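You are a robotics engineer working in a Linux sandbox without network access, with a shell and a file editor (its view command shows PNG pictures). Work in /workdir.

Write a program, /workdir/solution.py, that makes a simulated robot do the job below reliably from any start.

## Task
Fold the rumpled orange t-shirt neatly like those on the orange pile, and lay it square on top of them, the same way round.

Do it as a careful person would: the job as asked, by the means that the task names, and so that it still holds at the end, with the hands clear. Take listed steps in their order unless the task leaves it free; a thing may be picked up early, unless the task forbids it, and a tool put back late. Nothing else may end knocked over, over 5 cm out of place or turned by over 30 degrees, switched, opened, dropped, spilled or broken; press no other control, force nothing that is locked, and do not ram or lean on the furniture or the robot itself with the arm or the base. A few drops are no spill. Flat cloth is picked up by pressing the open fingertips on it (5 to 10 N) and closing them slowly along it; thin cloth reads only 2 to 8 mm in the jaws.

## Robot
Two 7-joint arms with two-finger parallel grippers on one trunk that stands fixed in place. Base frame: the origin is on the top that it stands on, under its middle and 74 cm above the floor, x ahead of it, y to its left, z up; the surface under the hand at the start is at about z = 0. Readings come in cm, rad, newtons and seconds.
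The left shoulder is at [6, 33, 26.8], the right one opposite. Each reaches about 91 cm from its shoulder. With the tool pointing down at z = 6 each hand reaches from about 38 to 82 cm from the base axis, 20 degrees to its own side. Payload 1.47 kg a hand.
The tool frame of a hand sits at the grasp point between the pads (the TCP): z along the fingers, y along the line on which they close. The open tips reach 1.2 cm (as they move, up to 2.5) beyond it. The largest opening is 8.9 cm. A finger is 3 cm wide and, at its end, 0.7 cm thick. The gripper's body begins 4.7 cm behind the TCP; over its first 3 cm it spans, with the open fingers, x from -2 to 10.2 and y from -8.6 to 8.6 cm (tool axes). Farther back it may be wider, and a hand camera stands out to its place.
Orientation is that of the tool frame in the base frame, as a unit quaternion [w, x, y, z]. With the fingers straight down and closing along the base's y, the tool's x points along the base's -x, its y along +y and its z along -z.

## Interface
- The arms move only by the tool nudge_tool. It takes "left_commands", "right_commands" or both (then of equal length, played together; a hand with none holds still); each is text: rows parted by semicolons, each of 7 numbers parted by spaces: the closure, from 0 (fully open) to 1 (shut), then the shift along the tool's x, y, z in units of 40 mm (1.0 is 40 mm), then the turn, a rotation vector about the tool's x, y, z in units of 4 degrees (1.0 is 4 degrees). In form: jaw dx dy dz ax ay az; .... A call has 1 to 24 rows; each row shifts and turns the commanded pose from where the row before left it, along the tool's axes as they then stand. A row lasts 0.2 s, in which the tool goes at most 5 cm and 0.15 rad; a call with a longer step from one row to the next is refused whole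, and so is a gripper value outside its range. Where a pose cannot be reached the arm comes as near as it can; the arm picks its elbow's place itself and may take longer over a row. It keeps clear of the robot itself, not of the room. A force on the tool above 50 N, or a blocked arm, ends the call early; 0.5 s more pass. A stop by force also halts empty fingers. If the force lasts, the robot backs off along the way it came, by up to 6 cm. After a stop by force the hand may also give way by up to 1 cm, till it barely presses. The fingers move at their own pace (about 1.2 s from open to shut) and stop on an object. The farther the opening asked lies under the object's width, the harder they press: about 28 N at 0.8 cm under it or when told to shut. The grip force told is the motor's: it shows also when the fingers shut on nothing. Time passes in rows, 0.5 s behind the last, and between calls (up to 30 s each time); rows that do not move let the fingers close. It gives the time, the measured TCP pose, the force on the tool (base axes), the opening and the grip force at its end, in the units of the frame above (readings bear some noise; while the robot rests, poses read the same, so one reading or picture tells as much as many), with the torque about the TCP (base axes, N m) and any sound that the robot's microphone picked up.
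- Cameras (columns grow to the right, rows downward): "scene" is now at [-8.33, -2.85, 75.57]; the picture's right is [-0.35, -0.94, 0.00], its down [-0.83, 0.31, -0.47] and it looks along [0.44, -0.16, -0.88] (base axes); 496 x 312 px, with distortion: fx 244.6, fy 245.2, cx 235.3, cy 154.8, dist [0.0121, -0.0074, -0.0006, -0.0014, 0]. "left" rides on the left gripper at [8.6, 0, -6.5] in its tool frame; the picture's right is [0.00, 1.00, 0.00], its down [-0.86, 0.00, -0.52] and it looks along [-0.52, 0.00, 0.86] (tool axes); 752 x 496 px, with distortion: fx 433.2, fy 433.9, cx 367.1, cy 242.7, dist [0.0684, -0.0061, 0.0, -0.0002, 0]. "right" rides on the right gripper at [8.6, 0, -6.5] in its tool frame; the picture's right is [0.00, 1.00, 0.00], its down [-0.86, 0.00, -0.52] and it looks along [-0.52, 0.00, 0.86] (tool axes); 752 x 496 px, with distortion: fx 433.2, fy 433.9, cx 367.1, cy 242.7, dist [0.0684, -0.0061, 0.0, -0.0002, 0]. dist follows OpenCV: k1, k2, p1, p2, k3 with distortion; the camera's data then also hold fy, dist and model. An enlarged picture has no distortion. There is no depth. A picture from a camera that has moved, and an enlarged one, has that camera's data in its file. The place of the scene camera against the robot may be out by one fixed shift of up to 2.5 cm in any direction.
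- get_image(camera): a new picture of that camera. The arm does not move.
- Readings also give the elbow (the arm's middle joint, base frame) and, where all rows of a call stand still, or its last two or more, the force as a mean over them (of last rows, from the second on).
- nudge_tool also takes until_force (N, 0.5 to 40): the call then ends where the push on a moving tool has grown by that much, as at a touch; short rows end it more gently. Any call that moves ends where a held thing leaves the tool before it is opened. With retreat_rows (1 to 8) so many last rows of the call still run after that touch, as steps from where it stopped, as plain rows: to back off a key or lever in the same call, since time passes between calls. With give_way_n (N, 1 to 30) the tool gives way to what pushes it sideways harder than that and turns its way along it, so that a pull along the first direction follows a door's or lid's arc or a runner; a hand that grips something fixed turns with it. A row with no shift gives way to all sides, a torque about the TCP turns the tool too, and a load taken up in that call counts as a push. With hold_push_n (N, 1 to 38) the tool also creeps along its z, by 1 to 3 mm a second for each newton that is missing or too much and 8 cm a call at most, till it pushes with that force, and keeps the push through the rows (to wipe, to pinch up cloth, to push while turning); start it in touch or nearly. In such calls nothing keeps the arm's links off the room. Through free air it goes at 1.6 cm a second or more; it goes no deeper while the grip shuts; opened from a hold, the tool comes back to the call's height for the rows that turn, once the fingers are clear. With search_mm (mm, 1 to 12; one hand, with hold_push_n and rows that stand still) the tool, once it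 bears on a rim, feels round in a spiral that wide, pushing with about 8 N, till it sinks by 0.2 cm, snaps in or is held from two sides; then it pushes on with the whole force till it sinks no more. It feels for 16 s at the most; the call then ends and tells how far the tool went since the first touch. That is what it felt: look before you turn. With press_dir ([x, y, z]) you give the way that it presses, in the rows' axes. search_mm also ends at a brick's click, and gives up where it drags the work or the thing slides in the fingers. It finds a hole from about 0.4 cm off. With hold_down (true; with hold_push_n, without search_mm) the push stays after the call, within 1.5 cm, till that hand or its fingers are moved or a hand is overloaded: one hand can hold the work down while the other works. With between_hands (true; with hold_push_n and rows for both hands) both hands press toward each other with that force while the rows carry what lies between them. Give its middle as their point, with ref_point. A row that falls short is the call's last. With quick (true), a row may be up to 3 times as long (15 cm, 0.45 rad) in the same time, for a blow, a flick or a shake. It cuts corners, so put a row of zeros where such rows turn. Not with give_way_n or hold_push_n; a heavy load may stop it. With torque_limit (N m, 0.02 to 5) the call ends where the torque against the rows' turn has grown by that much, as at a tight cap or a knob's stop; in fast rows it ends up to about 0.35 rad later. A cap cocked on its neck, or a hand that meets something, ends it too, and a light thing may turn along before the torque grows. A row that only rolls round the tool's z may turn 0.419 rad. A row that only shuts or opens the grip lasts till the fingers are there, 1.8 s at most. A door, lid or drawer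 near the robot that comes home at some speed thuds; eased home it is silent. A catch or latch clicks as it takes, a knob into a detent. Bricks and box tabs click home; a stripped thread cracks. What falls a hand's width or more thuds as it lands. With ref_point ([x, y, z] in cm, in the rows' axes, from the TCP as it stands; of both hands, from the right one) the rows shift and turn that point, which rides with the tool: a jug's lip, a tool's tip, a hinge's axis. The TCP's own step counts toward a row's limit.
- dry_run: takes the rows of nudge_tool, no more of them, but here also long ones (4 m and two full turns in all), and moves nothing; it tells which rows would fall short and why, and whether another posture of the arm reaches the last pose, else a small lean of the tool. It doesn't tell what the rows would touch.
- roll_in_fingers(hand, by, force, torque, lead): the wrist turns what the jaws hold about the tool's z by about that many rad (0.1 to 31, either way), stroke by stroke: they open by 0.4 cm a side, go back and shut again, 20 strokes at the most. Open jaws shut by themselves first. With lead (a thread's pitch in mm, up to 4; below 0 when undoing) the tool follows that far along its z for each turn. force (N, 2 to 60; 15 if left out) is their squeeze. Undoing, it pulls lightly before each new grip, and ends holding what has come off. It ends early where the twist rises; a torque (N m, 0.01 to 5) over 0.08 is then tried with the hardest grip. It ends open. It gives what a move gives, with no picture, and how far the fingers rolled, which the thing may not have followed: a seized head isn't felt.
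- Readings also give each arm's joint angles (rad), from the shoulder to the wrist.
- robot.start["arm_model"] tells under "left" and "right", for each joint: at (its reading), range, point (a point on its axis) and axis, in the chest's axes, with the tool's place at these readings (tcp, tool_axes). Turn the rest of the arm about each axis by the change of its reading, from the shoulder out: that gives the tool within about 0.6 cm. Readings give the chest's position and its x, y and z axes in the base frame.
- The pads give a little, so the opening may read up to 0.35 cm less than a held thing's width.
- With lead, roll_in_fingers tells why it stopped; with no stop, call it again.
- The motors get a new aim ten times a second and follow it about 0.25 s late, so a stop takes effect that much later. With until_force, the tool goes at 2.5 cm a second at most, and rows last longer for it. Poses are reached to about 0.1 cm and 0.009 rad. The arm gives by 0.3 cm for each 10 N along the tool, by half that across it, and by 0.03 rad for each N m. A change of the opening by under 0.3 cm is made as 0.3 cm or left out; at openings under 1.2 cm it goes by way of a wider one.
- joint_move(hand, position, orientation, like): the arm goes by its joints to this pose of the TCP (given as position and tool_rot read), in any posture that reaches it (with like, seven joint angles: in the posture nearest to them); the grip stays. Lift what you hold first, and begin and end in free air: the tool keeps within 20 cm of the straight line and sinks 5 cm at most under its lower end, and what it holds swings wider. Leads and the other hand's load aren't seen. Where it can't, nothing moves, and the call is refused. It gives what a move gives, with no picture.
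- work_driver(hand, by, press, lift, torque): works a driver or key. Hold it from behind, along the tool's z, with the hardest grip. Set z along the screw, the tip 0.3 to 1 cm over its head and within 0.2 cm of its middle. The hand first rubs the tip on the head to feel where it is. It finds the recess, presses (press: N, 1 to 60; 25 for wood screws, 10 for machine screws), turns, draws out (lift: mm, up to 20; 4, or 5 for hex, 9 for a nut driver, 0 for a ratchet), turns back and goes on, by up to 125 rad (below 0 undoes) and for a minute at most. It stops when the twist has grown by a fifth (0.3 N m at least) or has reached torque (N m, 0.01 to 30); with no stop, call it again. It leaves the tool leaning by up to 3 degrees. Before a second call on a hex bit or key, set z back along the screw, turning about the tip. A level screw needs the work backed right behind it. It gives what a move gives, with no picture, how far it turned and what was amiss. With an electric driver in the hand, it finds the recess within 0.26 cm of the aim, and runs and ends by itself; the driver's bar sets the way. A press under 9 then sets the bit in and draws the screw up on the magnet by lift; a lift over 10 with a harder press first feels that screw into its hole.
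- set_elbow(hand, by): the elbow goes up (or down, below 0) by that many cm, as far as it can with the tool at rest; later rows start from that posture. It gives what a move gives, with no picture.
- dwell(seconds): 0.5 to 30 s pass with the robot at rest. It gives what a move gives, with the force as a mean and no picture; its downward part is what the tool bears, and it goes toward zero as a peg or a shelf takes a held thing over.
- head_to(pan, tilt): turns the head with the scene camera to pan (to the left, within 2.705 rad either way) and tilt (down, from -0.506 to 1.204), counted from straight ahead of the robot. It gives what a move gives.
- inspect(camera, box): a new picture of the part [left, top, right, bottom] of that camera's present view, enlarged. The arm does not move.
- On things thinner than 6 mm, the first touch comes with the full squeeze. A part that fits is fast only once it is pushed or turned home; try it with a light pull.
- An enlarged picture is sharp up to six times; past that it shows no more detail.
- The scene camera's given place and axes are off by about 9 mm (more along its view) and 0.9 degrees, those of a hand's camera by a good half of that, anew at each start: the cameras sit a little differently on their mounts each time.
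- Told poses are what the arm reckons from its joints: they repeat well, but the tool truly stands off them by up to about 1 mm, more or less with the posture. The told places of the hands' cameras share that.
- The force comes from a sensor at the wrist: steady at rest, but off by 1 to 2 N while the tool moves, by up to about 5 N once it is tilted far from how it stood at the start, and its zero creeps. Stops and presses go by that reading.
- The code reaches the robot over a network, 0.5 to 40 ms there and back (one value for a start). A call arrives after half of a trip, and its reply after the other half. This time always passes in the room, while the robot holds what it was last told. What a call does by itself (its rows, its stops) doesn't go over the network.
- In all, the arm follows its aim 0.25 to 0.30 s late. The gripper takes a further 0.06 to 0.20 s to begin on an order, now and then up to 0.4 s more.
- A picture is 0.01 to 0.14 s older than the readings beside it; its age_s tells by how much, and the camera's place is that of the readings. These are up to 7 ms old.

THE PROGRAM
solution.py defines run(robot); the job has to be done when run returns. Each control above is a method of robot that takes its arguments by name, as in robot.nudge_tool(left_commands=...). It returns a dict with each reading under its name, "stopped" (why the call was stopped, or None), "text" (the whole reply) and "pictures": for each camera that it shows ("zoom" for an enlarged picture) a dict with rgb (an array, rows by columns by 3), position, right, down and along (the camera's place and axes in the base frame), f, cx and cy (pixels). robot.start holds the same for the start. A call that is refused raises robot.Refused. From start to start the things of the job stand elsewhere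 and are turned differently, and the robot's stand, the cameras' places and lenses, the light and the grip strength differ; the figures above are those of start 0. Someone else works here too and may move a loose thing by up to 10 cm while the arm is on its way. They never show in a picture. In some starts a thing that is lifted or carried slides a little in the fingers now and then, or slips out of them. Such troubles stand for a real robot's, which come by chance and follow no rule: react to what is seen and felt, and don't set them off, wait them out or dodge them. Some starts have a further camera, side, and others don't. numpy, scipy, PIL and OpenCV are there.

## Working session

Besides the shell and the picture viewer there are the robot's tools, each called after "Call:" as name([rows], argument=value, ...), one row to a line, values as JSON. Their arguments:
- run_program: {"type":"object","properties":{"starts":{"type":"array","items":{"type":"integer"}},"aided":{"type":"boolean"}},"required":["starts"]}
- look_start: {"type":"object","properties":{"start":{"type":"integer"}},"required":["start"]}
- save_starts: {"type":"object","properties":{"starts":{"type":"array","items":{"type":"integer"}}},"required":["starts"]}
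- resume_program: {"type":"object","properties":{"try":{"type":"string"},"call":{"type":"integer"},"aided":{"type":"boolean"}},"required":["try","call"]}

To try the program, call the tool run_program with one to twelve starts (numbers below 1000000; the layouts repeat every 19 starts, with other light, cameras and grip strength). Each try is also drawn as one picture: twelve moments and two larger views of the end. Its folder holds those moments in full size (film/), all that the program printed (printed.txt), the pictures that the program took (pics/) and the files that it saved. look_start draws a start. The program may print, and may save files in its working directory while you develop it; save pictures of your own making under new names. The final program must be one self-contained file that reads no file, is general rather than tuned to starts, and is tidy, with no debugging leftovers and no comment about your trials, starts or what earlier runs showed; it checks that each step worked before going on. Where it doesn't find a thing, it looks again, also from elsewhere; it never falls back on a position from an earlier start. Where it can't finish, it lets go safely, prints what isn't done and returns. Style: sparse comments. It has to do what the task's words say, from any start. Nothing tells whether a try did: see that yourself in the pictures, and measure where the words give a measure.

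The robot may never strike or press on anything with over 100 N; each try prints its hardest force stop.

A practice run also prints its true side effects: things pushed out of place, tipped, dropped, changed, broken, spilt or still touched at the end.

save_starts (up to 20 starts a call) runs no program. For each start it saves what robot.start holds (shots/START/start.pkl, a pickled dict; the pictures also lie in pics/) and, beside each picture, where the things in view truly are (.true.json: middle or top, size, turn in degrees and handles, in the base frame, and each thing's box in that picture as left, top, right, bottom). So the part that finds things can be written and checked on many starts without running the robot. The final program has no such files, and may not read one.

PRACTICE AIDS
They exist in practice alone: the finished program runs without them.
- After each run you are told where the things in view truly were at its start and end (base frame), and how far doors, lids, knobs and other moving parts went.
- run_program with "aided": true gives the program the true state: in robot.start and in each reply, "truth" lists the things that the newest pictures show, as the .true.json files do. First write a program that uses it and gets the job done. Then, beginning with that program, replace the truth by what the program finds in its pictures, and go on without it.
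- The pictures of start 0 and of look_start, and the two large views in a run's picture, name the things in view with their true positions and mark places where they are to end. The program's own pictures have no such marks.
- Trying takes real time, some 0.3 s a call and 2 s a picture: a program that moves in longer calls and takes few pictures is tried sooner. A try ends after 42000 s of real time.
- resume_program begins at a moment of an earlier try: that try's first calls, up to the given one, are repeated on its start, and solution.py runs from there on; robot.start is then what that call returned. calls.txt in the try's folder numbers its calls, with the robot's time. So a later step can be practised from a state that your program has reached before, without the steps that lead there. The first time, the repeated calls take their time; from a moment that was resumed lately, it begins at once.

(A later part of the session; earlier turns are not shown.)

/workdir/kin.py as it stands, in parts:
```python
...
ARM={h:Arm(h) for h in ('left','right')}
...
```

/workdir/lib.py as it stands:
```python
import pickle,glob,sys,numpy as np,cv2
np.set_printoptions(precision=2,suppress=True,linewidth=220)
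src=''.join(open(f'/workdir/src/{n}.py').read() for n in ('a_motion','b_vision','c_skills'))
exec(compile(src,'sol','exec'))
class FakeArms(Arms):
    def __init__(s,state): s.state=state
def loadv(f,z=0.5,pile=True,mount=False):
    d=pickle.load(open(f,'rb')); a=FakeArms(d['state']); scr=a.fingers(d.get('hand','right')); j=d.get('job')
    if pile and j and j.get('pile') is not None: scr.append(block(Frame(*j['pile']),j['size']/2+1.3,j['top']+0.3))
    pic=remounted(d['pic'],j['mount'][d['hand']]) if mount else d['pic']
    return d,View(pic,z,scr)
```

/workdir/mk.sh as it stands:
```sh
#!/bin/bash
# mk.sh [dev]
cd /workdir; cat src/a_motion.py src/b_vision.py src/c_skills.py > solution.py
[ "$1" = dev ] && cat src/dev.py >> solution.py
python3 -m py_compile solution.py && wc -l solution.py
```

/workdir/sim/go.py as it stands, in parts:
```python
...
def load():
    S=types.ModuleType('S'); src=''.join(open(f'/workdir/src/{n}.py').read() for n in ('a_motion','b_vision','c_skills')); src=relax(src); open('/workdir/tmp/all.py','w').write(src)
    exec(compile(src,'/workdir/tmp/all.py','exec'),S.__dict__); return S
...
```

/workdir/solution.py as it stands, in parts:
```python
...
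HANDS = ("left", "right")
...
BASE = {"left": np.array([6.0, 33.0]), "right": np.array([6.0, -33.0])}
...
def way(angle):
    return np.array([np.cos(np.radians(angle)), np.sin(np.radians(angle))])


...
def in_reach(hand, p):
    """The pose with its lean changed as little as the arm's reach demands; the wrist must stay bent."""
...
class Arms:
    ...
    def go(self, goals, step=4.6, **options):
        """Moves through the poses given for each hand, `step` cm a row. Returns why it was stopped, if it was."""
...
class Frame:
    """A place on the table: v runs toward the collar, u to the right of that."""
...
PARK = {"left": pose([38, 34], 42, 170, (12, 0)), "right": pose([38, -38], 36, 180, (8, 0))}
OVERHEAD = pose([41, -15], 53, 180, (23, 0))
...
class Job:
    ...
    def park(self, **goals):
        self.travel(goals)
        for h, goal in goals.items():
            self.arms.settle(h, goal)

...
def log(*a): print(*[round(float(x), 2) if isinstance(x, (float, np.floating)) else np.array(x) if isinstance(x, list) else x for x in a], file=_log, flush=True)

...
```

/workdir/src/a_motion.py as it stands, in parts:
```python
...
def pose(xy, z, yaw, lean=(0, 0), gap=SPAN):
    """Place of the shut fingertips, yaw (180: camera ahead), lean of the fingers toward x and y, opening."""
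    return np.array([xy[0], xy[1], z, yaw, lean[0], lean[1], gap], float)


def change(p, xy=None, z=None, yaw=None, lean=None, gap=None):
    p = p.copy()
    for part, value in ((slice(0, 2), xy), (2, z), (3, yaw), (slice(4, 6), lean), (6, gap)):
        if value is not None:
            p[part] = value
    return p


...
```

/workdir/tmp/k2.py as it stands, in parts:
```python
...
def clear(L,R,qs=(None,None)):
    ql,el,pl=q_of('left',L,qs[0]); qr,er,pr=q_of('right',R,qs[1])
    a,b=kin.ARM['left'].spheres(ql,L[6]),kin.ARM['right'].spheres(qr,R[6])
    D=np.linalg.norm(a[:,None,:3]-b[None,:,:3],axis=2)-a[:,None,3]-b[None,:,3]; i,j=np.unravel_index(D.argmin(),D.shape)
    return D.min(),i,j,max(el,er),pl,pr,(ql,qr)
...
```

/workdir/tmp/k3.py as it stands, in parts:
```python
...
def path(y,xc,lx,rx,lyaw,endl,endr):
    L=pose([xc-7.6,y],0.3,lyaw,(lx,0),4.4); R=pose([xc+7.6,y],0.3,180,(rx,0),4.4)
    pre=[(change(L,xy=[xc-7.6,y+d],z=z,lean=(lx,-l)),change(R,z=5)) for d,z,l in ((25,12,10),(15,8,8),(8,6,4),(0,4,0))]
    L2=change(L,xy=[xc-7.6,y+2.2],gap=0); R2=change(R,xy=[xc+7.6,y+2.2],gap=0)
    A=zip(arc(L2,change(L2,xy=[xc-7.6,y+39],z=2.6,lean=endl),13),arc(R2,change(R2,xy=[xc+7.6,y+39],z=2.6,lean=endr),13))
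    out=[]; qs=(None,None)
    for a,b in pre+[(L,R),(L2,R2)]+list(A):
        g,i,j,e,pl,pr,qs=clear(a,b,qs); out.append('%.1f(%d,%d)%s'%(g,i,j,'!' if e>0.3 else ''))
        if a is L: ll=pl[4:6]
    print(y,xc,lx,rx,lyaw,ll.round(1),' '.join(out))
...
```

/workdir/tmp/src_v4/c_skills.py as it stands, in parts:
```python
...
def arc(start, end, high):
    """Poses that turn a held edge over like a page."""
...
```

View /workdir/tmp/m.png

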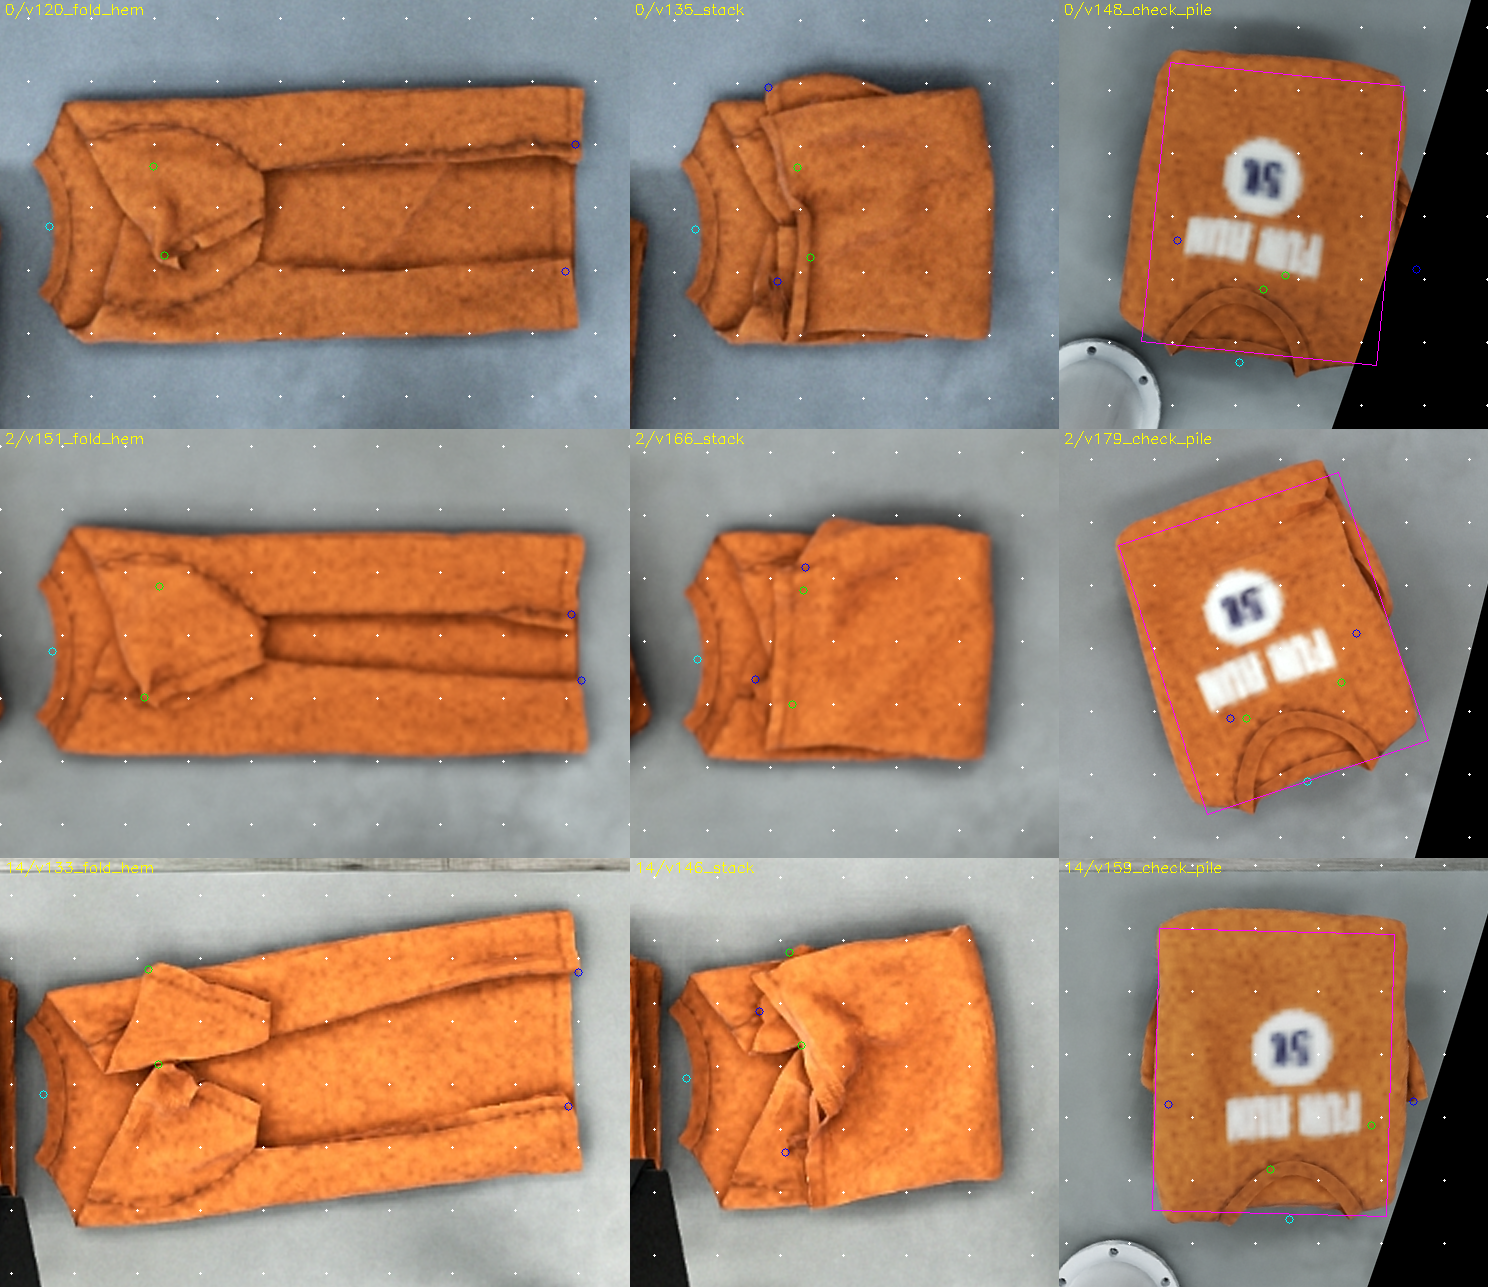

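```bash
cd /workdir/tmp; cat > k4.py <<'E'
from k2 import *
np.set_printoptions(precision=2,suppress=True,linewidth=200)
print(np.degrees(kin.ARM['left'].lo).round(),np.degrees(kin.ARM['left'].hi).round())
def path(y,xc,lx,rx,lyaw,endl,endr):
    L=pose([xc-7.6,y],0.3,lyaw,(lx,0),4.4); R=pose([xc+7.6,y],0.3,180,(rx,0),4.4)
    pre=[(change(L,xy=[xc-7.6,y+d],z=z,lean=(lx,-l)),change(R,z=5)) for d,z,l in ((25,12,10),(15,8,8),(8,6,4),(0,4,0))]
    L2=change(L,xy=[xc-7.6,y+2.2],gap=0); R2=change(R,xy=[xc+7.6,y+2.2],gap=0)
    A=zip(arc(L2,change(L2,xy=[xc-7.6,y+35],z=2.6,lean=endl),13),arc(R2,change(R2,xy=[xc+7.6,y+35],z=2.6,lean=endr),13))
    out=[]; qs=(None,None); j7=[]
    for a,b in pre+[(L,R),(L2,R2)]+list(A):
        g,i,j,e,pl,pr,qs=clear(a,b,qs); out.append('%.1f(%d,%d)%s'%(g,i,j,'!' if e>0.3 else '')); j7.append(qs[0][6])
        if a is L: ll=pl[4:6]
    print(y,xc,lx,rx,lyaw,ll.round(1),np.degrees([min(j7),max(j7)]).round(),' '.join(out))
for y,xc in ((-37,36),(-39,37),(-28,36),(-37,33)):
    for lx,rx,lyaw in ((4,-20,0),(4,-20,180),(8,-25,180)):
        path(y,xc,lx,rx,lyaw,(8,-15),(-12,-15))
E
python3 k4.py; cd ..; grep -h "NOTE folded\|NOTE hem\|NOTE on pile\|NOTE near fold\|NOTE print \[" runs/013_start{0,2,14}/log.txt | cut -c1-220
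```

```text
[-175. -116. -175.   -3. -175.  -95. -175.] [175. 118. 175. 181. 175. 178. 175.]
-37 36 4 -20 0 [ 5.2 -3.8] [-129. -104.] 11.7(26,5) 7.4(26,5) 4.3(19,5) 2.6(19,7) 2.4(19,5) 3.0(19,5) 3.3(19,7) 3.8(21,16) 3.4(21,16) 4.4(21,16) 6.5(21,16) 7.4(21,20) 7.4(21,20) 6.2(21,20)
-37 36 4 -20 180 [ 5.2 -3.8] [50. 76.] 15.5(24,5) 8.8(19,5) 4.3(19,5) 2.6(19,7) 2.4(19,5) 3.0(19,5) 3.3(19,7) 3.8(21,16) 3.4(21,16) 4.1(26,25) 3.9(26,25) 3.8(26,25) 3.7(26,25) 3.2(26,25)
-37 36 8 -25 180 [ 8.9 -2.7] [51. 79.] 14.7(24,5) 8.2(19,5) 3.1(19,5) 1.0(19,7) 1.3(19,5) 1.6(19,5) 1.9(19,7) 4.6(19,8) 5.1(21,15) 4.9(26,25) 4.4(26,25) 4.0(26,25) 3.8(26,25) 3.3(26,25)
-39 37 4 -20 0 [ 6.6 -7.9] [-129. -105.] 10.7(26,5) 7.5(26,5) 4.3(19,5) 2.6(19,5) 2.6(19,5) 3.2(19,5) 3.4(19,7) 3.6(21,16) 3.0(21,16) 3.9(21,16) 5.8(21,16) 7.2(21,20) 7.4(21,20) 6.2(21,20)
-39 37 4 -20 180 [ 6.6 -7.9] [51. 75.] 14.9(24,5) 8.0(19,5) 4.3(19,5) 2.6(19,5) 2.7(19,5) 3.2(19,5) 3.4(19,7) 3.6(21,16) 3.0(21,16) 3.9(21,16) 3.9(26,25) 3.8(26,25) 3.7(26,25) 3.3(26,25)
-39 37 8 -25 180 [10.2 -6.7] [52. 79.] 14.1(24,5) 7.3(19,5) 3.0(19,5) 1.5(19,5) 1.6(19,5) 2.0(19,5) 1.7(19,7) 3.7(19,8) 4.6(21,15) 5.0(26,25) 4.5(26,25) 4.0(26,25) 3.7(26,25) 3.3(26,25)
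-28 36 4 -20 0 [ 4.  -0.1] [-143. -104.] 19.6(26,5) 12.9(26,5) 8.7(21,16) 4.7(26,1) 4.7(19,5) 5.6(19,5) 5.5(21,16) 4.6(21,16) 5.0(21,16) 6.5(21,16) 7.7(21,20) 7.7(21,20) 7.9(21,20) 6.3(21,20)
-28 36 4 -20 180 [ 4.  -0.1] [37. 76.] 19.4(26,20) 12.0(26,28) 7.2(26,28) 4.5(26,25) 4.4(26,25) 4.5(26,25) 4.4(26,25) 4.3(26,25) 4.2(26,25) 4.1(26,25) 3.9(26,25) 3.8(26,25) 3.7(26,25) 3.2(26,25)
-28 36 8 -25 180 [8. 0.] [37. 81.] 20.5(26,20) 13.2(26,28) 8.7(26,28) 3.9(19,5) 3.6(19,5) 4.6(19,5) 5.9(19,5) 5.8(26,25) 5.4(26,25) 5.0(26,25) 4.5(26,25) 4.0(26,25) 3.7(26,25) 3.2(26,25)
-37 33 4 -20 0 [ 4.6 -2.3] [-121. -102.] 9.9(26,5) 5.1(26,5) 2.0(19,5) 0.4(19,5) 0.1(19,5) 0.3(19,5) 1.0(26,1) 1.3(26,2) 2.8(26,5) 4.8(21,16) 7.0(21,16) 7.4(21,20) 7.6(21,20) 6.5(21,20)
-37 33 4 -20 180 [ 4.6 -2.3] [59. 78.] 13.2(25,5) 7.3(19,5) 2.0(19,5) 0.4(19,5) 0.1(19,5) 0.3(19,5) 1.2(19,5) 3.9(19,5) 3.6(21,16) 4.1(26,25) 3.9(26,25) 3.8(26,25) 3.7(26,25) 3.3(26,25)
-37 33 8 -25 180 [ 8.4 -1.3] [59. 81.] 12.5(24,5) 6.4(23,5) 1.0(19,5) -0.8(19,7) -1.1(19,5) -1.1(19,5) -0.2(19,5) 2.8(19,5) 5.4(26,25) 4.9(26,25) 4.5(26,25) 4.0(26,25) 3.8(26,25) 3.3(26,25)
NOTE near fold [ 29.2 -38.4] 88.11 0.11 [-9.4 -9.7] [42.3 42.9] 0.0
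NOTE folded [ 34.5 -17.5] 91.49 [19.8 43.5] 0.93
NOTE hem {'left': 84, 'right': 0} [ 43.3 -37.    1.  265.3   0.9 -24.5   0. ] [ 27.3 -36.4   0.5 181.   -3.6   0.1   0. ]
NOTE print [ 0.3 -0. ] 0.0 0.91
NOTE folded [35.1 -8. ] 90.0 [21.4 24.8] 0.87
NOTE print [1.8 2.2] -4.5 0.91
NOTE on pile [2.  1.6] (array([22. , 25.8]), np.float64(0.8692631640268682))
NOTE near fold [ 34.1 -36. ] 90.68 0.1 [-9.1 -8.4] [42.7 43. ] 0.0
NOTE folded [ 34.5 -14.9] 89.55 [18.  43.5] 0.94
NOTE hem {'left': 75, 'right': 0} [ 41.6 -34.2   0.8 255.1  -2.1 -18.    0. ] [ 27.6 -34.5   0.5 180.2  -3.7  -0.2   0. ]
NOTE print [-0.1 -0. ] 0.0 0.92
NOTE folded [35.2 -5.4] 90.0 [19.2 24.4] 0.9
NOTE print [1.6 1.6] 3.0 0.9
NOTE on pile [1.2 1.9] (array([20.9, 25.4]), np.float64(0.8827659739347083))
NOTE near fold [ 29.1 -35.4] 93.64 0.11 [ -9.2 -10.7] [42.5 42.7] 0.0
NOTE folded [ 31.1 -14.2] 97.17 [20.8 43.6] 0.92
NOTE hem {'left': 60, 'right': 0} [ 41.7 -32.7   0.8 248.1  -3.3 -16.5   0. ] [ 25.  -33.    0.6 187.7  -8.5  -1.5   0. ]
NOTE print [ 0.3 -0. ] -1.5 0.93
NOTE folded [29.5 -4.9] 97.13 [20.9 24.8] 0.91
NOTE print [-1.3  3.2] 3.0 0.93
NOTE on pile [2.7 1.7] (array([22.9, 25.4]), np.float64(0.8401522501682552))
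```

```bash
cd /workdir; python3 - <<'E'
import json,glob,pickle
for s in range(19):
    th={}
    for f in glob.glob(f'shots/{s}/**/*.true.json',recursive=True):
        d=json.load(open(f)); d=d if isinstance(d,list) else d.get('things',d)
        for t in d: th[t['name']]=t
    print(s,[(n[:14],[round(v) for v in (t.get('middle') or t.get('top') or t.get('position'))],[round(v) for v in t.get('size',[])]) for n,t in th.items() if 'orange' in n and 'pile' not in n or 'cable' in n][:3])
E
cat src/reh.py | head -50; cat lib.py | head -40
```

```text
# ---- rehearsal in the air (development only)
LIFT = [9.0]; FULL = False
def rehearse(robot):
    job = Job(robot); arms = job.arms
    job.survey(); job.note("survey", job.edge, job.pile.origin, job.pile.angle, job.size, job.top, job.mount)
    _rows, _measured = Arms.rows, Arms.measured
    def rows(self, hand, poses): return _rows(self, hand, [change(p, z=p[2] + LIFT[0] * np.clip((40 - p[2]) / 30, 0, 1)) for p in poses])
    def measured(self, hand, gap, near=None):
        p = _measured(self, hand, gap, near); zs = np.arange(-5, 90, 0.5)
        return change(p, z=np.interp(p[2], zs + LIFT[0] * np.clip((40 - zs) / 30, 0, 1), zs))
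    Arms.rows, Arms.measured = rows, measured
    Arms.holds = lambda self, h: bool(self.at[h][6] == 0)
    Arms.force = lambda self, h: np.array([0, 0, 7.0 * (self.at[h][2] < 1.9)])
    View.shows_print = lambda self, p: False
    E = job.edge; hem = np.clip(job.room() - 1.5 - NECK[1], -40, -28); fake = []
    def shape(poly):
        m = cv2.fillPoly(np.zeros(GRID.shape[:2], np.uint8), [np.round((np.array(poly) - CORNER)[:, ::-1] / CELL).astype(np.int32)], 1) > 0
        return Shape(m & (GRID[..., 0] < E + 0.3), GRID[..., 0] < E - 0.3)
    Job.shirt = lambda self, view: shape(fake[-1])
    mid = min(job.room() - 26.5, -12.5); near = np.clip(E - 34, 23, 28.5); far = min(near + 31, E - 3); wishes = {"left": 160, "right": 200}
    fake.append([(20, -10), (30, -10), (30, 0), (20, 0)])
    if FULL:
        job.look(); h = job.take_tip([(np.array([23.0, mid + 13]), way(135))])
        end = np.array([25, min(job.room() - 52, -39)]); b = unit(np.array([min(E - 9, 50), min(job.room() - 9, 6)]) - end)
        fake.append([end, end + 43 * b, end + 20 * b + 5 * across(b)])
        job.lay_out(*job.take_lowest(h)); job.put_down("right"); job.look()
        pair = {"left": (np.array([far - 5, mid + 15]), way(80)), "right": (np.array([near, mid - 25]), way(-100))}
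        job.lay_out(45, job.take(pair, wishes, 90)); job.put_down("right"); job.look()
        hold = {"left": job.kept()[0], "right": (np.array([far - 1.7, mid + 16]), way(90))}
    else:
        job.look(); hold = {"left": (np.array([near, mid + 25]), way(90)), "right": (np.array([far - 1.7, mid + 16]), way(90))}
    Job.spread = lambda self: self.lay_by_side(hold, 30)
    job.fold_near_side()
    xc = np.clip(E - 26, 29, 35); f = Frame((xc, hem), 90)
    fake.append(f([(-9.3, 0), HEM, ARMPIT, CUFF, SLEEVE, SHOULDER, NECK, (-4.8, 41.4), (-9.3, 39.5)])); job.fold_far_side()
    f = Frame((35.3, hem), 90)
    fake.append(f([(-9.4, 0), (9.4, 0), (9.4, 41), (-9.4, 41)])); job.fold_hem()
    fake.append(f([(-9.4, 18.5), (9.4, 18.5), (9.4, 41), (-9.4, 41)]))
    _sweep = Job.sweep
    def sweep(self, *a, **k):
        if "step" in k and LIFT[0]:
            arms.go({h: arms[h] for h in HANDS}); LIFT[0] = 1.5; arms.at = {h: arms.measured(h, 0, arms[h][3]) for h in HANDS}
        _sweep(self, *a, **k)
    Job.sweep = sweep
    job.stack(); job.park(**PARK)
_run = rehearse
import pickle,glob,sys,numpy as np,cv2
np.set_printoptions(precision=2,suppress=True,linewidth=220)
src=''.join(open(f'/workdir/src/{n}.py').read() for n in ('a_motion','b_vision','c_skills'))
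exec(compile(src,'sol','exec'))
class FakeArms(Arms):
    def __init__(s,state): s.state=state
def loadv(f,z=0.5,pile=True,mount=False):
    d=pickle.load(open(f,'rb')); a=FakeArms(d['state']); scr=a.fingers(d.get('hand','right')); j=d.get('job')
    if pile and j and j.get('pile') is not None: scr.append(block(Frame(*j['pile']),j['size']/2+1.3,j['top']+0.3))
    pic=remounted(d['pic'],j['mount'][d['hand']]) if mount else d['pic']
    return d,View(pic,z,scr)Traceback (most recent call last):
  File "<stdin>", line 7, in <module>
TypeError: 'NoneType' object is not iterable
```

```bash
cd /workdir; ls shots/4 shots/4/pics 2>/dev/null| head -20; f=$(find shots/4 -name "*.true.json" | head -1); head -c 1500 $f; echo; for s in 0 2 4 12 14 16; do grep -m1 "take_tip ->\|survey ->" runs/013_start$s/log.txt | cut -c1-250; done
```

```text
shots/4:
pics
start.pkl

shots/4/pics:
000_left.json
000_left.png
000_left.true.json
000_right.json
000_right.png
000_right.true.json
000_scene.json
000_scene.png
000_scene.true.json
000_side.json
000_side.png
000_side.true.json
{"time_s": 0.0, "things": [{"name": "orange t-shirt", "centre": [31.0, 2.2, 2.6], "corners": [[41.8, -2.4, 0.5], [38.0, 9.4, 3.1], [21.9, 12.2, 0.8], [26.6, -8.4, 0.8]], "top_z": 7.3, "own_corners": [[29.3, 3.0, 0.1], [32.2, -3.1, 0.1], [34.0, -6.9, 0.5], [25.1, 10.1, 0.1]], "lies_open": 0.24, "neck": [30.0, -9.3, 0.1]}, {"name": "folded orange t-shirt", "centre": [33.6, 31.8, 5.2], "size": [18.9, 22.9, 2.1], "yaw": 103.0, "tilt": 0, "foot_top_z": [4.2, 6.2], "box": [54, 145, 69, 149]}, {"name": "folded orange t-shirt", "centre": [33.0, 32.0, 3.1], "size": [18.9, 22.9, 2.1], "yaw": 104.0, "tilt": 0, "foot_top_z": [1.8, 4.3]}, {"name": "folded orange t-shirt", "centre": [32.6, 31.1, 1.0], "size": [18.9, 22.9, 2.1], "yaw":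 102.0, "tilt": 0, "foot_top_z": [-0.2, 2.2]}]}
survey ->  t=18 hem [[30.3, -6.7, 0.1], [32.5, -13.0, 0.1]] sleeves [[34.0, -16.9, 0.5], [26.8, 0.8, 0.1]] neck [29.8, -19.0, 0.1] open 0.24 top 7.3
survey ->  t=18 hem [[33.6, -19.0, 0.1], [37.9, -24.1, 0.1]] sleeves [[40.6, -27.3, 0.5], [27.7, -13.2, 0.1]] neck [37.4, -30.7, 0.1] open 0.24 top 7.3
survey ->  t=17 hem [[29.3, 3.0, 0.1], [32.2, -3.1, 0.1]] sleeves [[34.0, -6.9, 0.5], [25.1, 10.1, 0.1]] neck [30.0, -9.3, 0.1] open 0.24 top 7.3
survey ->  t=18 hem [[20.2, -15.5, 0.1], [25.7, -19.4, 0.1]] sleeves [[29.1, -21.8, 0.5], [13.0, -11.4, 0.1]] neck [26.8, -25.9, 0.1] open 0.24 top 7.3
survey ->  t=18 hem [[17.0, -12.3, 0.1], [20.5, -18.0, 0.1]] sleeves [[22.7, -21.5, 0.5], [12.0, -5.7, 0.1]] neck [19.0, -24.4, 0.1] open 0.24 top 7.3
survey ->  t=18 hem [[26.3, -11.0, 0.1], [30.8, -15.9, 0.1]] sleeves [[33.7, -19.0, 0.5], [20.2, -5.4, 0.1]] neck [30.6, -22.5, 0.1] open 0.24 top 7.3
```

```bash
cd /workdir; cat > src/t1.py <<'E'

def test(robot):
    job = Job(robot); arms = job.arms; robot.job = job
    job.pile = Frame((33, 32), 190); job.size = np.array([18.9, 22.9]); job.top = 6.2
    job.park(left=PARK["left"], right=OVERHEAD)
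    for y, xc, lx, rx, lyaw in ((-37, 36.5, 4, -20, 0), (-37, 36.5, 2, -20, 180), (-39, 37, 4, -20, 180), (-35, 34, 2, -20, 180), (-36, 33, 0, -25, 0), (-37, 36.5, 8, -15, 180)):
        log("CASE", y, xc, lx, rx, lyaw)
        L = pose([xc - 7.5, y], 0.5, lyaw, (lx, 0), 4.4); R = pose([xc + 7.5, y], 0.5, 180, (rx, 0), 4.4)
        via = [change(L, xy=L[:2] + [0, d], z=z, lean=(lx, -l)) for d, z, l in ((26, 15, 10), (15, 9, 8), (8, 6, 4), (0, 4, 0))]
        def rep(tag, goal):
            log(tag, *[f"{h} err {np.round(arms[h] - in_reach(h, g), 1)} lean {in_reach(h, g)[4:6]} elbow {np.array(arms.state[h + '_elbow'])}" for h, g in goal.items()], arms.state["text"][-300:] if "short" in arms.state["text"] else "")
        arms.go({"left": via + [L, L], "right": [change(R, z=z) for z in (9, 5, 5, 4, 0.5, 0.5)]}, 9); rep("down", {"left": L, "right": R})
        L2, R2 = change(L, xy=L[:2] + [0, 2.2], gap=4), change(R, xy=R[:2] + [0, 2.2], gap=4)
        arms.go({"left": L2, "right": R2}); rep("shut", {"left": L2, "right": R2})
        A = {"left": arc(L2, change(L2, xy=L2[:2] + [0, 35], z=2.6, lean=(8, -15)), 12.3)[:4], "right": arc(R2, change(R2, xy=R2[:2] + [0, 35], z=2.6, lean=(-12, -15)), 12.3)[:4]}
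        arms.go(A, 4.6); rep("top", {h: A[h][-1] for h in HANDS})
        job.park(left=PARK["left"], right=OVERHEAD)
    job.park(left=PARK["left"], right=pose([38, -40], 30, 180))
    for r in (69, 71, 72, 73, 74):
        p = pose(BASE["left"] + r * way(-60), 0.6, 180, (0, 0), 4.4)
        rows = arms.rows("left", [change(p, z=20), p])
        out = robot.r.dry_run(left_commands=rows); log("REACH", r, in_reach("left", p)[4:6], out["text"][:400])
_run = test
E
./mk.sh dev; cat src/t1.py >> solution.py; cd sim; sed -n 1,30p go.py
```

```text
1076 solution.py
"""usage: go.py start [key=value ...]; runs the sources on the mock, with a film in tmp/f<start>.png"""
import sys,time,types,mock,pk,numpy as np,cv2,pickle
np.set_printoptions(precision=1,suppress=True,linewidth=220)
def relax(s):
    import os
    for a,b in (('NECK[1] - 2 or','NECK[1] - 6 or'),('- NECK[1] - 1) > 3.5','- NECK[1] - 1) > 7'),('shape.cloth)) > 4','shape.cloth)) > 20'),('half).max() > 2.7','half).max() > 3.7'),('miss > 0.2 or','miss > 0.5 or')): s=s.replace(a,b)
    for kv in os.environ.get('SUB','').split(';'):
        if kv: a,b=kv.split('=>'); assert a in s; s=s.replace(a,b)
    return s
def load():
    S=types.ModuleType('S'); src=''.join(open(f'/workdir/src/{n}.py').read() for n in ('a_motion','b_vision','c_skills')); src=relax(src); open('/workdir/tmp/all.py','w').write(src)
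    exec(compile(src,'/workdir/tmp/all.py','exec'),S.__dict__); return S
TOP=((34,0,125),(34,0,0),(1,0,0),760)
import os; TAG=os.environ.get('TAG','a')
NAMES=['H','H','S','S','N']
def held(m,h):
    G=m.grip[h]
    if not G: return '-'
    uv=mock.C.UV[G['i']]; c=uv.mean(0)
    return '(%.0f,%.0f%s%s w%.2f)'%(*c,' spread' if np.ptp(uv,axis=0).max()>8 else '',{2:' F',1:' B',3:''}[int(2*(mock.C.SIDE[G['i']]>=0).any()+(mock.C.SIDE[G['i']]<=0).any())],G['w'])
def hook(S,m,quiet=False,after=('take_tip','shake_out','bring_back','lay_out','lay_by_side','fold_near_side','fold_far_side','fold_hem','stack')):
    fmt=lambda a:[np.round(x,2) if isinstance(x,(float,np.floating,list)) else x for x in a]
    S.Job.note=lambda self,*a: print('  t=%.0f'%m.t,*fmt(a))
    def wrap(n,snap):
        f=getattr(S.Job,n)
        def g(self,*a,**k):
            try: r=f(self,*a,**k); return r
            except Exception: r='FAIL'; raise
            finally:
                if not quiet: print('t=%.0f'%m.t,n,*fmt([r] if isinstance(r,(bool,float,str,np.bool_)) else []),held(m,'left'),held(m,'right'),'x%d'%mock.C.crossings(),flush=True)
```

Call:
run_program(starts=[4], aided=true)

```text
start 4: the program ran to its end; ended at 72 s after 37 calls; force stops 1, the hardest at 50 N; side effects: none; picture: runs/014_start4/film.png
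truly, at the start (base frame, cm): orange t-shirt middle [31.0, 2.2, 2.6], its own corners (two of the hem, then the upper outer ends) [[29.3, 3.0, 0.1], [32.2, -3.1, 0.1], [34.0, -6.9, 0.5], [25.1, 10.1, 0.1]], the middle of its top edge [30.0, -9.3, 0.1], 24% lying open; folded orange t-shirt middle [33.6, 31.8, 5.2], turned 103.0 degrees; folded orange t-shirt middle [33.0, 32.0, 3.1], turned 104.0 degrees; folded orange t-shirt middle [32.6, 31.1, 1.0], turned 102.0 degrees
truly, at the end (base frame, cm): orange t-shirt middle [31.0, 2.2, 2.6], its own corners (two of the hem, then the upper outer ends) [[29.3, 3.0, 0.1], [32.2, -3.1, 0.1], [34.0, -6.9, 0.5], [25.1, 10.1, 0.1]], the middle of its top edge [30.0, -9.3, 0.1], 24% lying open; folded orange t-shirt middle [33.6, 31.8, 5.2], turned 103.0 degrees; folded orange t-shirt middle [33.0, 32.0, 3.1], turned 104.0 degrees; folded orange t-shirt middle [32.6, 31.1, 1.0], turned 102.0 degrees
```

```bash
cd /workdir; cut -c1-420 runs/014_start4/log.txt | grep -v TRUTH | sed 's/F\[[^]]*\] w[0-9.]* //g'
```

```text
   #1 nudge13 t=3.2 r=6 l[37.5 34.1 44.4] q[ 0.  -0.6 -0.   2.  -0.   1.5 -0.2] r[ 40.1 -15.   55.2] q[ 0.4 -0.4  0.1  1.6 -0.1  1.6  0.5] 
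CASE -37 36.5 4 -20 0
   #2 nudge16 t=7.1 r=13 l[ 28.6 -36.8   2.8] q[ 1.2  1.2  0.1  0.8 -0.2  1.1 -1.8] r[ 44.9 -37.    2.8] q[ 0.2  0.4 -0.3  2.2  0.1  0.9 -0.2] 
down left err [-0.2 -0.  -0.2 -0.2 -0.2 -0.2  0. ] lean [ 5.3 -4. ] elbow [15.2  5.5 33.4] right err [ 0.1  0.   0.  -0.2 -0.   0.1  0. ] lean [-20.1   0. ] elbow [ 21.  -31.3  52.4] 
   #3 nudge1 t=8.5 r=16 l[ 28.8 -34.8   3. ] q[ 1.2  1.2  0.1  0.8 -0.2  1.1 -1.8] r[ 44.9 -34.7   2.8] q[ 0.2  0.3 -0.3  2.2  0.1  0.9 -0.1] 
shut left err [ 0.  -0.   0.   0.2  0.1  0.2  0. ] lean [ 4.1 -0.2] elbow [15.5  5.7 33.8] right err [0.  0.1 0.1 0.  0.1 0.2 0. ] lean [-20.   0.] elbow [ 20.7 -30.8  52.6] 
   #4 nudge8 t=11.4 r=21 l[ 28.8 -17.   16. ] q[ 1.   0.2  0.1  2.  -0.1  0.8 -1.9] r[ 44.5 -17.1  15.7] q[ 0.5  0.2 -0.1  2.   0.   1.3  0.4] 
top left err [ 0.  -0.  -0.  -0.1  0.1  0.2  0. ] lean [ 6.  -7.4] elbow [11.5 22.5 54.1] right err [-0.1 -0.1 -0.3  0.2  0.  -0.3  0. ] lean [-16.1  -7.5] elbow [ 14.7 -28.8  55. ] 
   #5 nudge12 t=15.1 r=27 l[37.6 34.  44.3] q[ 0.2 -0.7 -0.1  2.  -0.1  1.5 -0.1] r[ 40.  -15.   55.3] q[ 0.6 -0.4  0.   1.6 -0.2  1.6  0.6] 
CASE -37 36.5 2 -20 180
   #6 nudge12 t=19.0 r=34 l[ 28.8 -36.7   2.9] q[ 1.1  1.2  0.4  0.8 -0.5  1.1  1.4] r[ 44.8 -37.    2.8] q[ 0.4  0.4 -0.5  2.2  0.2  1.  -0.2] 
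down left err [-0.1  0.1 -0.   0.   0.1  0.   0. ] lean [ 3.5 -4.6] elbow [17.6  6.3 33. ] right err [-0.  -0.   0.   0.1 -0.  -0.   0. ] lean [-20.1   0. ] elbow [ 21.1 -29.6  52.2] 
   #7 nudge1 t=20.2 r=36 l[ 28.9 -34.8   2.9] q[ 1.1  1.2  0.4  0.8 -0.5  1.2  1.4] r[ 44.8 -34.8   2.9] q[ 0.4  0.4 -0.5  2.2  0.2  1.  -0.2] 
shut left err [ 0.  -0.   0.   0.  -0.2 -0.1  0. ] lean [ 2.3 -0.8] elbow [17.9  6.5 33.4] right err [ 0.  -0.   0.1 -0.2  0.1 -0.1  0. ] lean [-20.   0.] elbow [ 20.7 -29.1  52.4] 
   #8 nudge8 t=23.1 r=42 l[ 28.7 -17.1  16.1] q[ 0.6  0.3  0.6  2.  -0.2  0.8  1.3] r[ 44.7 -17.1  15.9] q[ 0.7  0.2 -0.3  2.   0.   1.3  0.4] 
top left err [-0.  -0.1  0.1  0.1  0.2  0.1  0. ] lean [ 5.  -7.6] elbow [14.1 23.6 53.8] right err [ 0.  -0.1 -0.   0.1 -0.   0.   0. ] lean [-16.1  -7.5] elbow [ 14.4 -28.2  54.9] 
   #9 nudge8 t=26.1 r=47 l[37.8 34.1 44.2] q[ 0.3 -0.7 -0.2  2.  -0.1  1.5 -0.1] r[ 40.  -14.9  55.2] q[ 0.8 -0.4 -0.1  1.6 -0.3  1.6  0.6] 
   #10 joint1 t=27.4 r=50 l[37.9 34.1 44.3] q[ 0.3 -0.7 -0.2  2.  -0.1  1.5 -0.1] r[ 40.  -15.   55.2] q[ 0.3 -0.4  0.2  1.6 -0.1  1.6  0.5] 
CASE -39 37 4 -20 180
   #11 nudge13 t=30.5 r=55 l[ 28.9 -37.6   6.3] q[ 1.1  1.1  0.4  0.9 -0.4  1.1  1.4] r[ 45.2 -39.    5.8] q[ 0.1  0.3 -0.2  2.2  0.   1.  -0.2] stopped in row 13 (left hand): the force on the tool passed its limit at 50 N (the readings are from after the
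down left err [-0.4  1.1  3.4 -0.2 -1.6  0.5  0. ] lean [ 6.6 -8.1] elbow [17.3  6.7 35.1] right err [-0.1 -0.   3.  -0.2 -0.  -0.1  0. ] lean [-20.  -0.] elbow [ 19.5 -32.8  53.3] 
   #12 nudge1 t=31.7 r=57 l[ 29.4 -36.6   2.9] q[ 1.1  1.2  0.4  0.8 -0.4  1.1  1.4] r[ 45.5 -36.8   3. ] q[ 0.1  0.4 -0.2  2.2  0.1  1.  -0.1] 
shut left err [0.1 0.1 0.  0.  0.2 0.6 0. ] lean [ 5.3 -4. ] elbow [16.9  5.9 32.5] right err [0.2 0.  0.2 0.1 0.3 0.1 0. ] lean [-20.1   0. ] elbow [ 21.1 -32.2  52.5] 
   #13 nudge8 t=33.9 r=62 l[ 29.2 -18.9  15.9] q[ 0.7  0.3  0.5  1.9 -0.3  0.8  1.3] r[ 45.2 -18.9  15.8] q[ 0.4  0.1 -0.   2.  -0.   1.3  0.4] 
top left err [-0.   0.1 -0.1  0.   0.1 -0.3  0. ] lean [ 6.  -7.5] elbow [14.6 22.2 53.2] right err [ 0.   0.1 -0.1 -0.5  0.1 -0.1  0. ] lean [-15.9  -7.5] elbow [ 14.7 -29.6  55.1] 
   #14 nudge8 t=36.1 r=67 l[37.5 33.9 44.7] q[ 0.3 -0.7 -0.2  2.  -0.2  1.6 -0. ] r[ 40.1 -15.1  55.3] q[ 0.5 -0.4  0.1  1.6 -0.2  1.6  0.5] 
CASE -35 34 2 -20 180
   #15 nudge12 t=39.5 r=73 l[ 26.4 -34.9   2.7] q[ 1.1  1.2  0.3  0.9 -0.4  1.2  1.4] r[ 42.2 -35.    2.8] q[ 0.3  0.3 -0.3  2.3  0.1  0.9 -0.1] 
down left err [-0.   0.1 -0.3 -0.2 -0.1 -0.1  0. ] lean [2.  0.1] elbow [16.6  6.2 34.1] right err [-0.2  0.   0.   0.  -0.2 -0.   0. ] lean [-20.   0.] elbow [ 19.1 -31.1  53.5] 
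   #16 nudge1 t=40.7 r=76 l[ 26.4 -32.8   2.9] q[ 1.1  1.   0.4  1.1 -0.4  1.1  1.5] r[ 42.4 -32.9   2.8] q[ 0.3  0.3 -0.3  2.3  0.1  0.9 -0.1] 
shut left err [ 0.   0.  -0.   0.3 -0.1  0.3  0. ] lean [2.  0.1] elbow [17.5  7.6 37.3] right err [ 0.1 -0.1  0.   0.1  0.3 -0.1  0. ] lean [-20.  -0.] elbow [ 18.9 -30.6  53.5] 
   #17 nudge8 t=43.6 r=81 l[ 26.3 -14.9  16. ] q[ 0.7  0.2  0.5  2.1 -0.2  0.7  1.3] r[ 42.2 -15.   15.8] q[ 0.5  0.1 -0.1  2.1  0.   1.3  0.4] 
top left err [0.1 0.1 0.  0.  0.1 0.1 0. ] lean [ 5.  -7.4] elbow [11.4 25.  55. ] right err [ 0.1  0.  -0.1 -0.2 -0.2  0.2  0. ] lean [-16.1  -7.5] elbow [ 13.5 -29.   55.3] 
   #18 nudge8 t=46.5 r=86 l[37.5 33.9 44.4] q[ 0.4 -0.7 -0.3  2.  -0.2  1.6  0. ] r[ 40.2 -15.   55.3] q[ 0.6 -0.4  0.   1.6 -0.2  1.6  0.6] 
CASE -36 33 0 -25 0
   #19 nudge16 t=50.6 r=93 l[ 25.2 -35.9   3. ] q[ 1.4  1.1 -0.2  0.8  0.2  1.1 -1.9] r[ 41.6 -36.1   2.8] q[ 0.5  0.4 -0.5  2.2  0.2  1.  -0.2] 
down left err [-0.2  0.   0.1  0.  -0.1 -0.   0. ] lean [ 0.4 -1.4] elbow [12.3  4.8 34.1] right err [ 0.1 -0.1  0.1 -0.4  0.3  0.2  0. ] lean [-25.1   0. ] elbow [ 20.4 -29.   52.5] 
   #20 nudge1 t=51.9 r=96 l[ 25.5 -33.7   2.8] q[ 1.4  1.1 -0.2  1.   0.2  1.1 -2. ] r[ 41.7 -33.8   2.9] q[ 0.5  0.4 -0.5  2.3  0.2  1.  -0.2] 
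shut left err [-0.   0.1 -0.1 -0.1  0.   0.1  0. ] lean [0. 0.] elbow [11.6  5.4 36.4] right err [ 0.2 -0.   0.2  0.4  0.3 -0.2  0. ] lean [-25.   0.] elbow [ 20.1 -28.5  52.6] 
   #21 nudge8 t=52.8 r=98 l[ 25.5 -33.4   4.8] q[ 1.4  1.  -0.2  1.1  0.2  1.1 -2. ] r[ 41.4 -33.2   4.3] q[ 0.5  0.3 -0.5  2.3  0.2  1.1 -0.1] stopped in row 1 (right hand): the held thing left the tool; the commanded pose is now the measured one
top left err [ -0.  -17.1 -11.2  -0.1  -3.8   7.2   0. ] lean [ 4.  -7.6] elbow [11.3  6.  38.1] right err [ -0.2 -16.9 -11.5   0.2  -6.4   6.9   0. ] lean [-18.6  -7.5] elbow [ 19.  -28.8  53.2] 
   #22 nudge13 t=56.1 r=104 l[37.5 34.  44.4] q[ 0.9 -0.8 -0.5  2.  -0.5  1.7  0.3] r[ 40.1 -15.   55.3] q[ 0.7 -0.4 -0.   1.6 -0.3  1.6  0.6] 
   #23 joint1 t=57.3 r=106 l[37.5 34.  44.4] q[ 0.9 -0.8 -0.5  2.  -0.5  1.7  0.3] r[ 40.1 -15.   55.2] q[ 0.3 -0.4  0.2  1.6 -0.1  1.6  0.5] 
CASE -37 36.5 8 -15 180
   #24 nudge12 t=60.5 r=112 l[ 29.1 -37.1   3. ] q[ 1.3  1.2 -0.1  0.7 -0.1  1.1  1.3] r[ 44.8 -37.    2.8] q[ 0.1  0.3 -0.2  2.3  0.1  0.8 -0.1] 
down left err [ 0.5 -0.2  0.1  0.3  0.1  0.   0. ] lean [ 8.9 -2.9] elbow [13.7  4.8 32.3] right err [ 0.2 -0.1 -0.1  0.1  0.3 -0.1  0. ] lean [-15.1   0. ] elbow [ 19.3 -32.3  53.4] 
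   #25 nudge1 t=61.7 r=115 l[ 28.6 -34.7   2.9] q[ 1.3  1.1 -0.   0.9 -0.1  1.1  1.3] r[ 44.6 -34.8   2.9] q[ 0.2  0.3 -0.2  2.3  0.1  0.8 -0.1] 
shut left err [-0.1  0.1 -0.  -0.1 -0.1  0.   0. ] lean [8.  0.1] elbow [13.6  5.4 35. ] right err [-0.   0.   0.1  0.1  0.1  0.2  0. ] lean [-15.   0.] elbow [ 19.  -31.8  53.6] 
   #26 nudge8 t=63.8 r=119 l[ 28.6 -16.9  15.9] q[ 1.2  0.2 -0.1  2.  -0.1  0.7  1.2] r[ 44.7 -16.9  15.9] q[ 0.4  0.1 -0.   2.1 -0.   1.2  0.4] 
top left err [-0.1  0.1 -0.1  0.1  0.1  0.   0. ] lean [ 8.  -7.6] elbow [10.2 22.4 54.3] right err [ 0.1  0.1 -0.1 -0.1 -0.3 -0.1  0. ] lean [-13.4  -7.5] elbow [ 14.  -29.4  55.2] 
   #27 nudge8 t=66.1 r=124 l[37.6 33.9 44.3] q[ 0.9 -0.8 -0.5  2.  -0.5  1.7  0.3] r[ 39.9 -15.1  55.3] q[ 0.5 -0.4  0.1  1.6 -0.2  1.6  0.5] 
   #28 nudge6 t=68.6 r=128 l[37.5 34.  44.4] q[ 0.9 -0.8 -0.5  2.  -0.5  1.7  0.3] r[ 38.1 -40.   32.6] q[ 0.4 -0.6 -0.4  2.2 -0.2  1.5  0. ] 
   #29 joint1 t=69.4 r=129 l[37.5 34.  44.4] q[ 0.9 -0.8 -0.5  2.  -0.5  1.7  0.3] r[ 38.  -39.9  32.5] q[ 0.4 -0.6 -0.4  2.2 -0.2  1.4  0. ] 
REACH 69 [0. 0.] every row is in reach
REACH 71 [ 0.1 -0.2] left hand would fall short: row 1, 2 (row 1: the arm is stretched; short by 2.2 cm and 0.017 rad; another posture of the arm reaches the last pose)
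REACH 72 [ 1.1 -1.9] left hand would fall short: row 1, 2 (row 1: the arm is stretched; short by 3.5 cm and 0.017 rad; another posture of the arm reaches the last pose)
REACH 73 [ 2.1 -3.7] left hand would fall short: row 1, 2 (row 1: the arm is stretched; short by 4.8 cm and 0.017 rad; no clear posture reaches the last pose from here; it does with the tool turned by [-0.192, -0.192, 0.0] rad about the base axes)
REACH 74 [ 3.1 -5.4] left hand would fall short: row 1, 2 (row 1: the arm is stretched; short by 6.0 cm and 0.017 rad; no clear posture reaches the last pose from here; it does with the tool turned by [-0.367, -0.367, 0.0] rad about the base axes)
   #30 nudge7 t=71.4 r=138 l[32.8 37.2 40.5] q[ 1.3 -1.3 -0.7  2.1 -0.5  1.9 -0.8] r[ 41.1 -26.   55.3] q[ 0.4 -0.5 -0.1  1.7 -0.2  1.6  0.3] 
 {'name': 'folded orange t-shirt', 'centre': [33.6, 31.8, 5.2], 'size': [18.9, 22.9, 2.1], 'yaw': 103.0, 'tilt': 0, 'foot_top_z': [4.2, 6.2]}
 {'name': 'folded orange t-shirt', 'centre': [33.0, 32.0, 3.1], 'size': [18.9, 22.9, 2.1], 'yaw': 104.0, 'tilt': 0, 'foot_top_z': [1.8, 4.3]}
 {'name': 'folded orange t-shirt', 'centre': [32.6, 31.1, 1.0], 'size': [18.9, 22.9, 2.1], 'yaw': 102.0, 'tilt': 0, 'foot_top_z': [-0.2, 2.2]}]
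```

```bash
cd /workdir; python3 ov.py 013 6 4.2 12:0 4:0 16:0; for s in 12 4 16; do echo == $s; grep "NOTE" runs/013_start$s/log.txt | cut -c6-90; done
```

```text
== 12
held 0.69 0.88 [45.4 -9.6] 20.35 0
held 0.69 1.01 [37.  -9.6] 24.83 1
held 0.84 0.81 [ 34. -19.] 14.31 2
held 0.72 0.71 [30.8 -1.8] 29.01 3
held 0.57 0.35 [ 38.6 -14.4] 18.99 3
== 4
held 0.79 0.5 [ 32.8 -32.6] 1.39 0
held 0.63 0.81 [ 32.8 -13.2] 17.96 1
SETBACK a pinch took no cloth
held 0.72 0.38 [ 30.4 -29. ] 0.93 1
held 0.81 0.56 [ 37.6 -22.2] 10.98 2
held 0.79 0.81 [ 35.2 -10.6] 22.81 3
== 16
held 0.14 0.56 [ 43.4 -26. ] 7.16 0
held 0.9 0.2 [ 43.6 -24.8] 9.7 0
far side 0.27 0.6 26.68 6
print 56.36
far side 0.66 0.13 1.8 3
print 0.0
held 0.86 0.88 [33.2 -2.8] 31.65 0
held 0.74 0.52 [ 34.6 -19.6] 13.63 0
```

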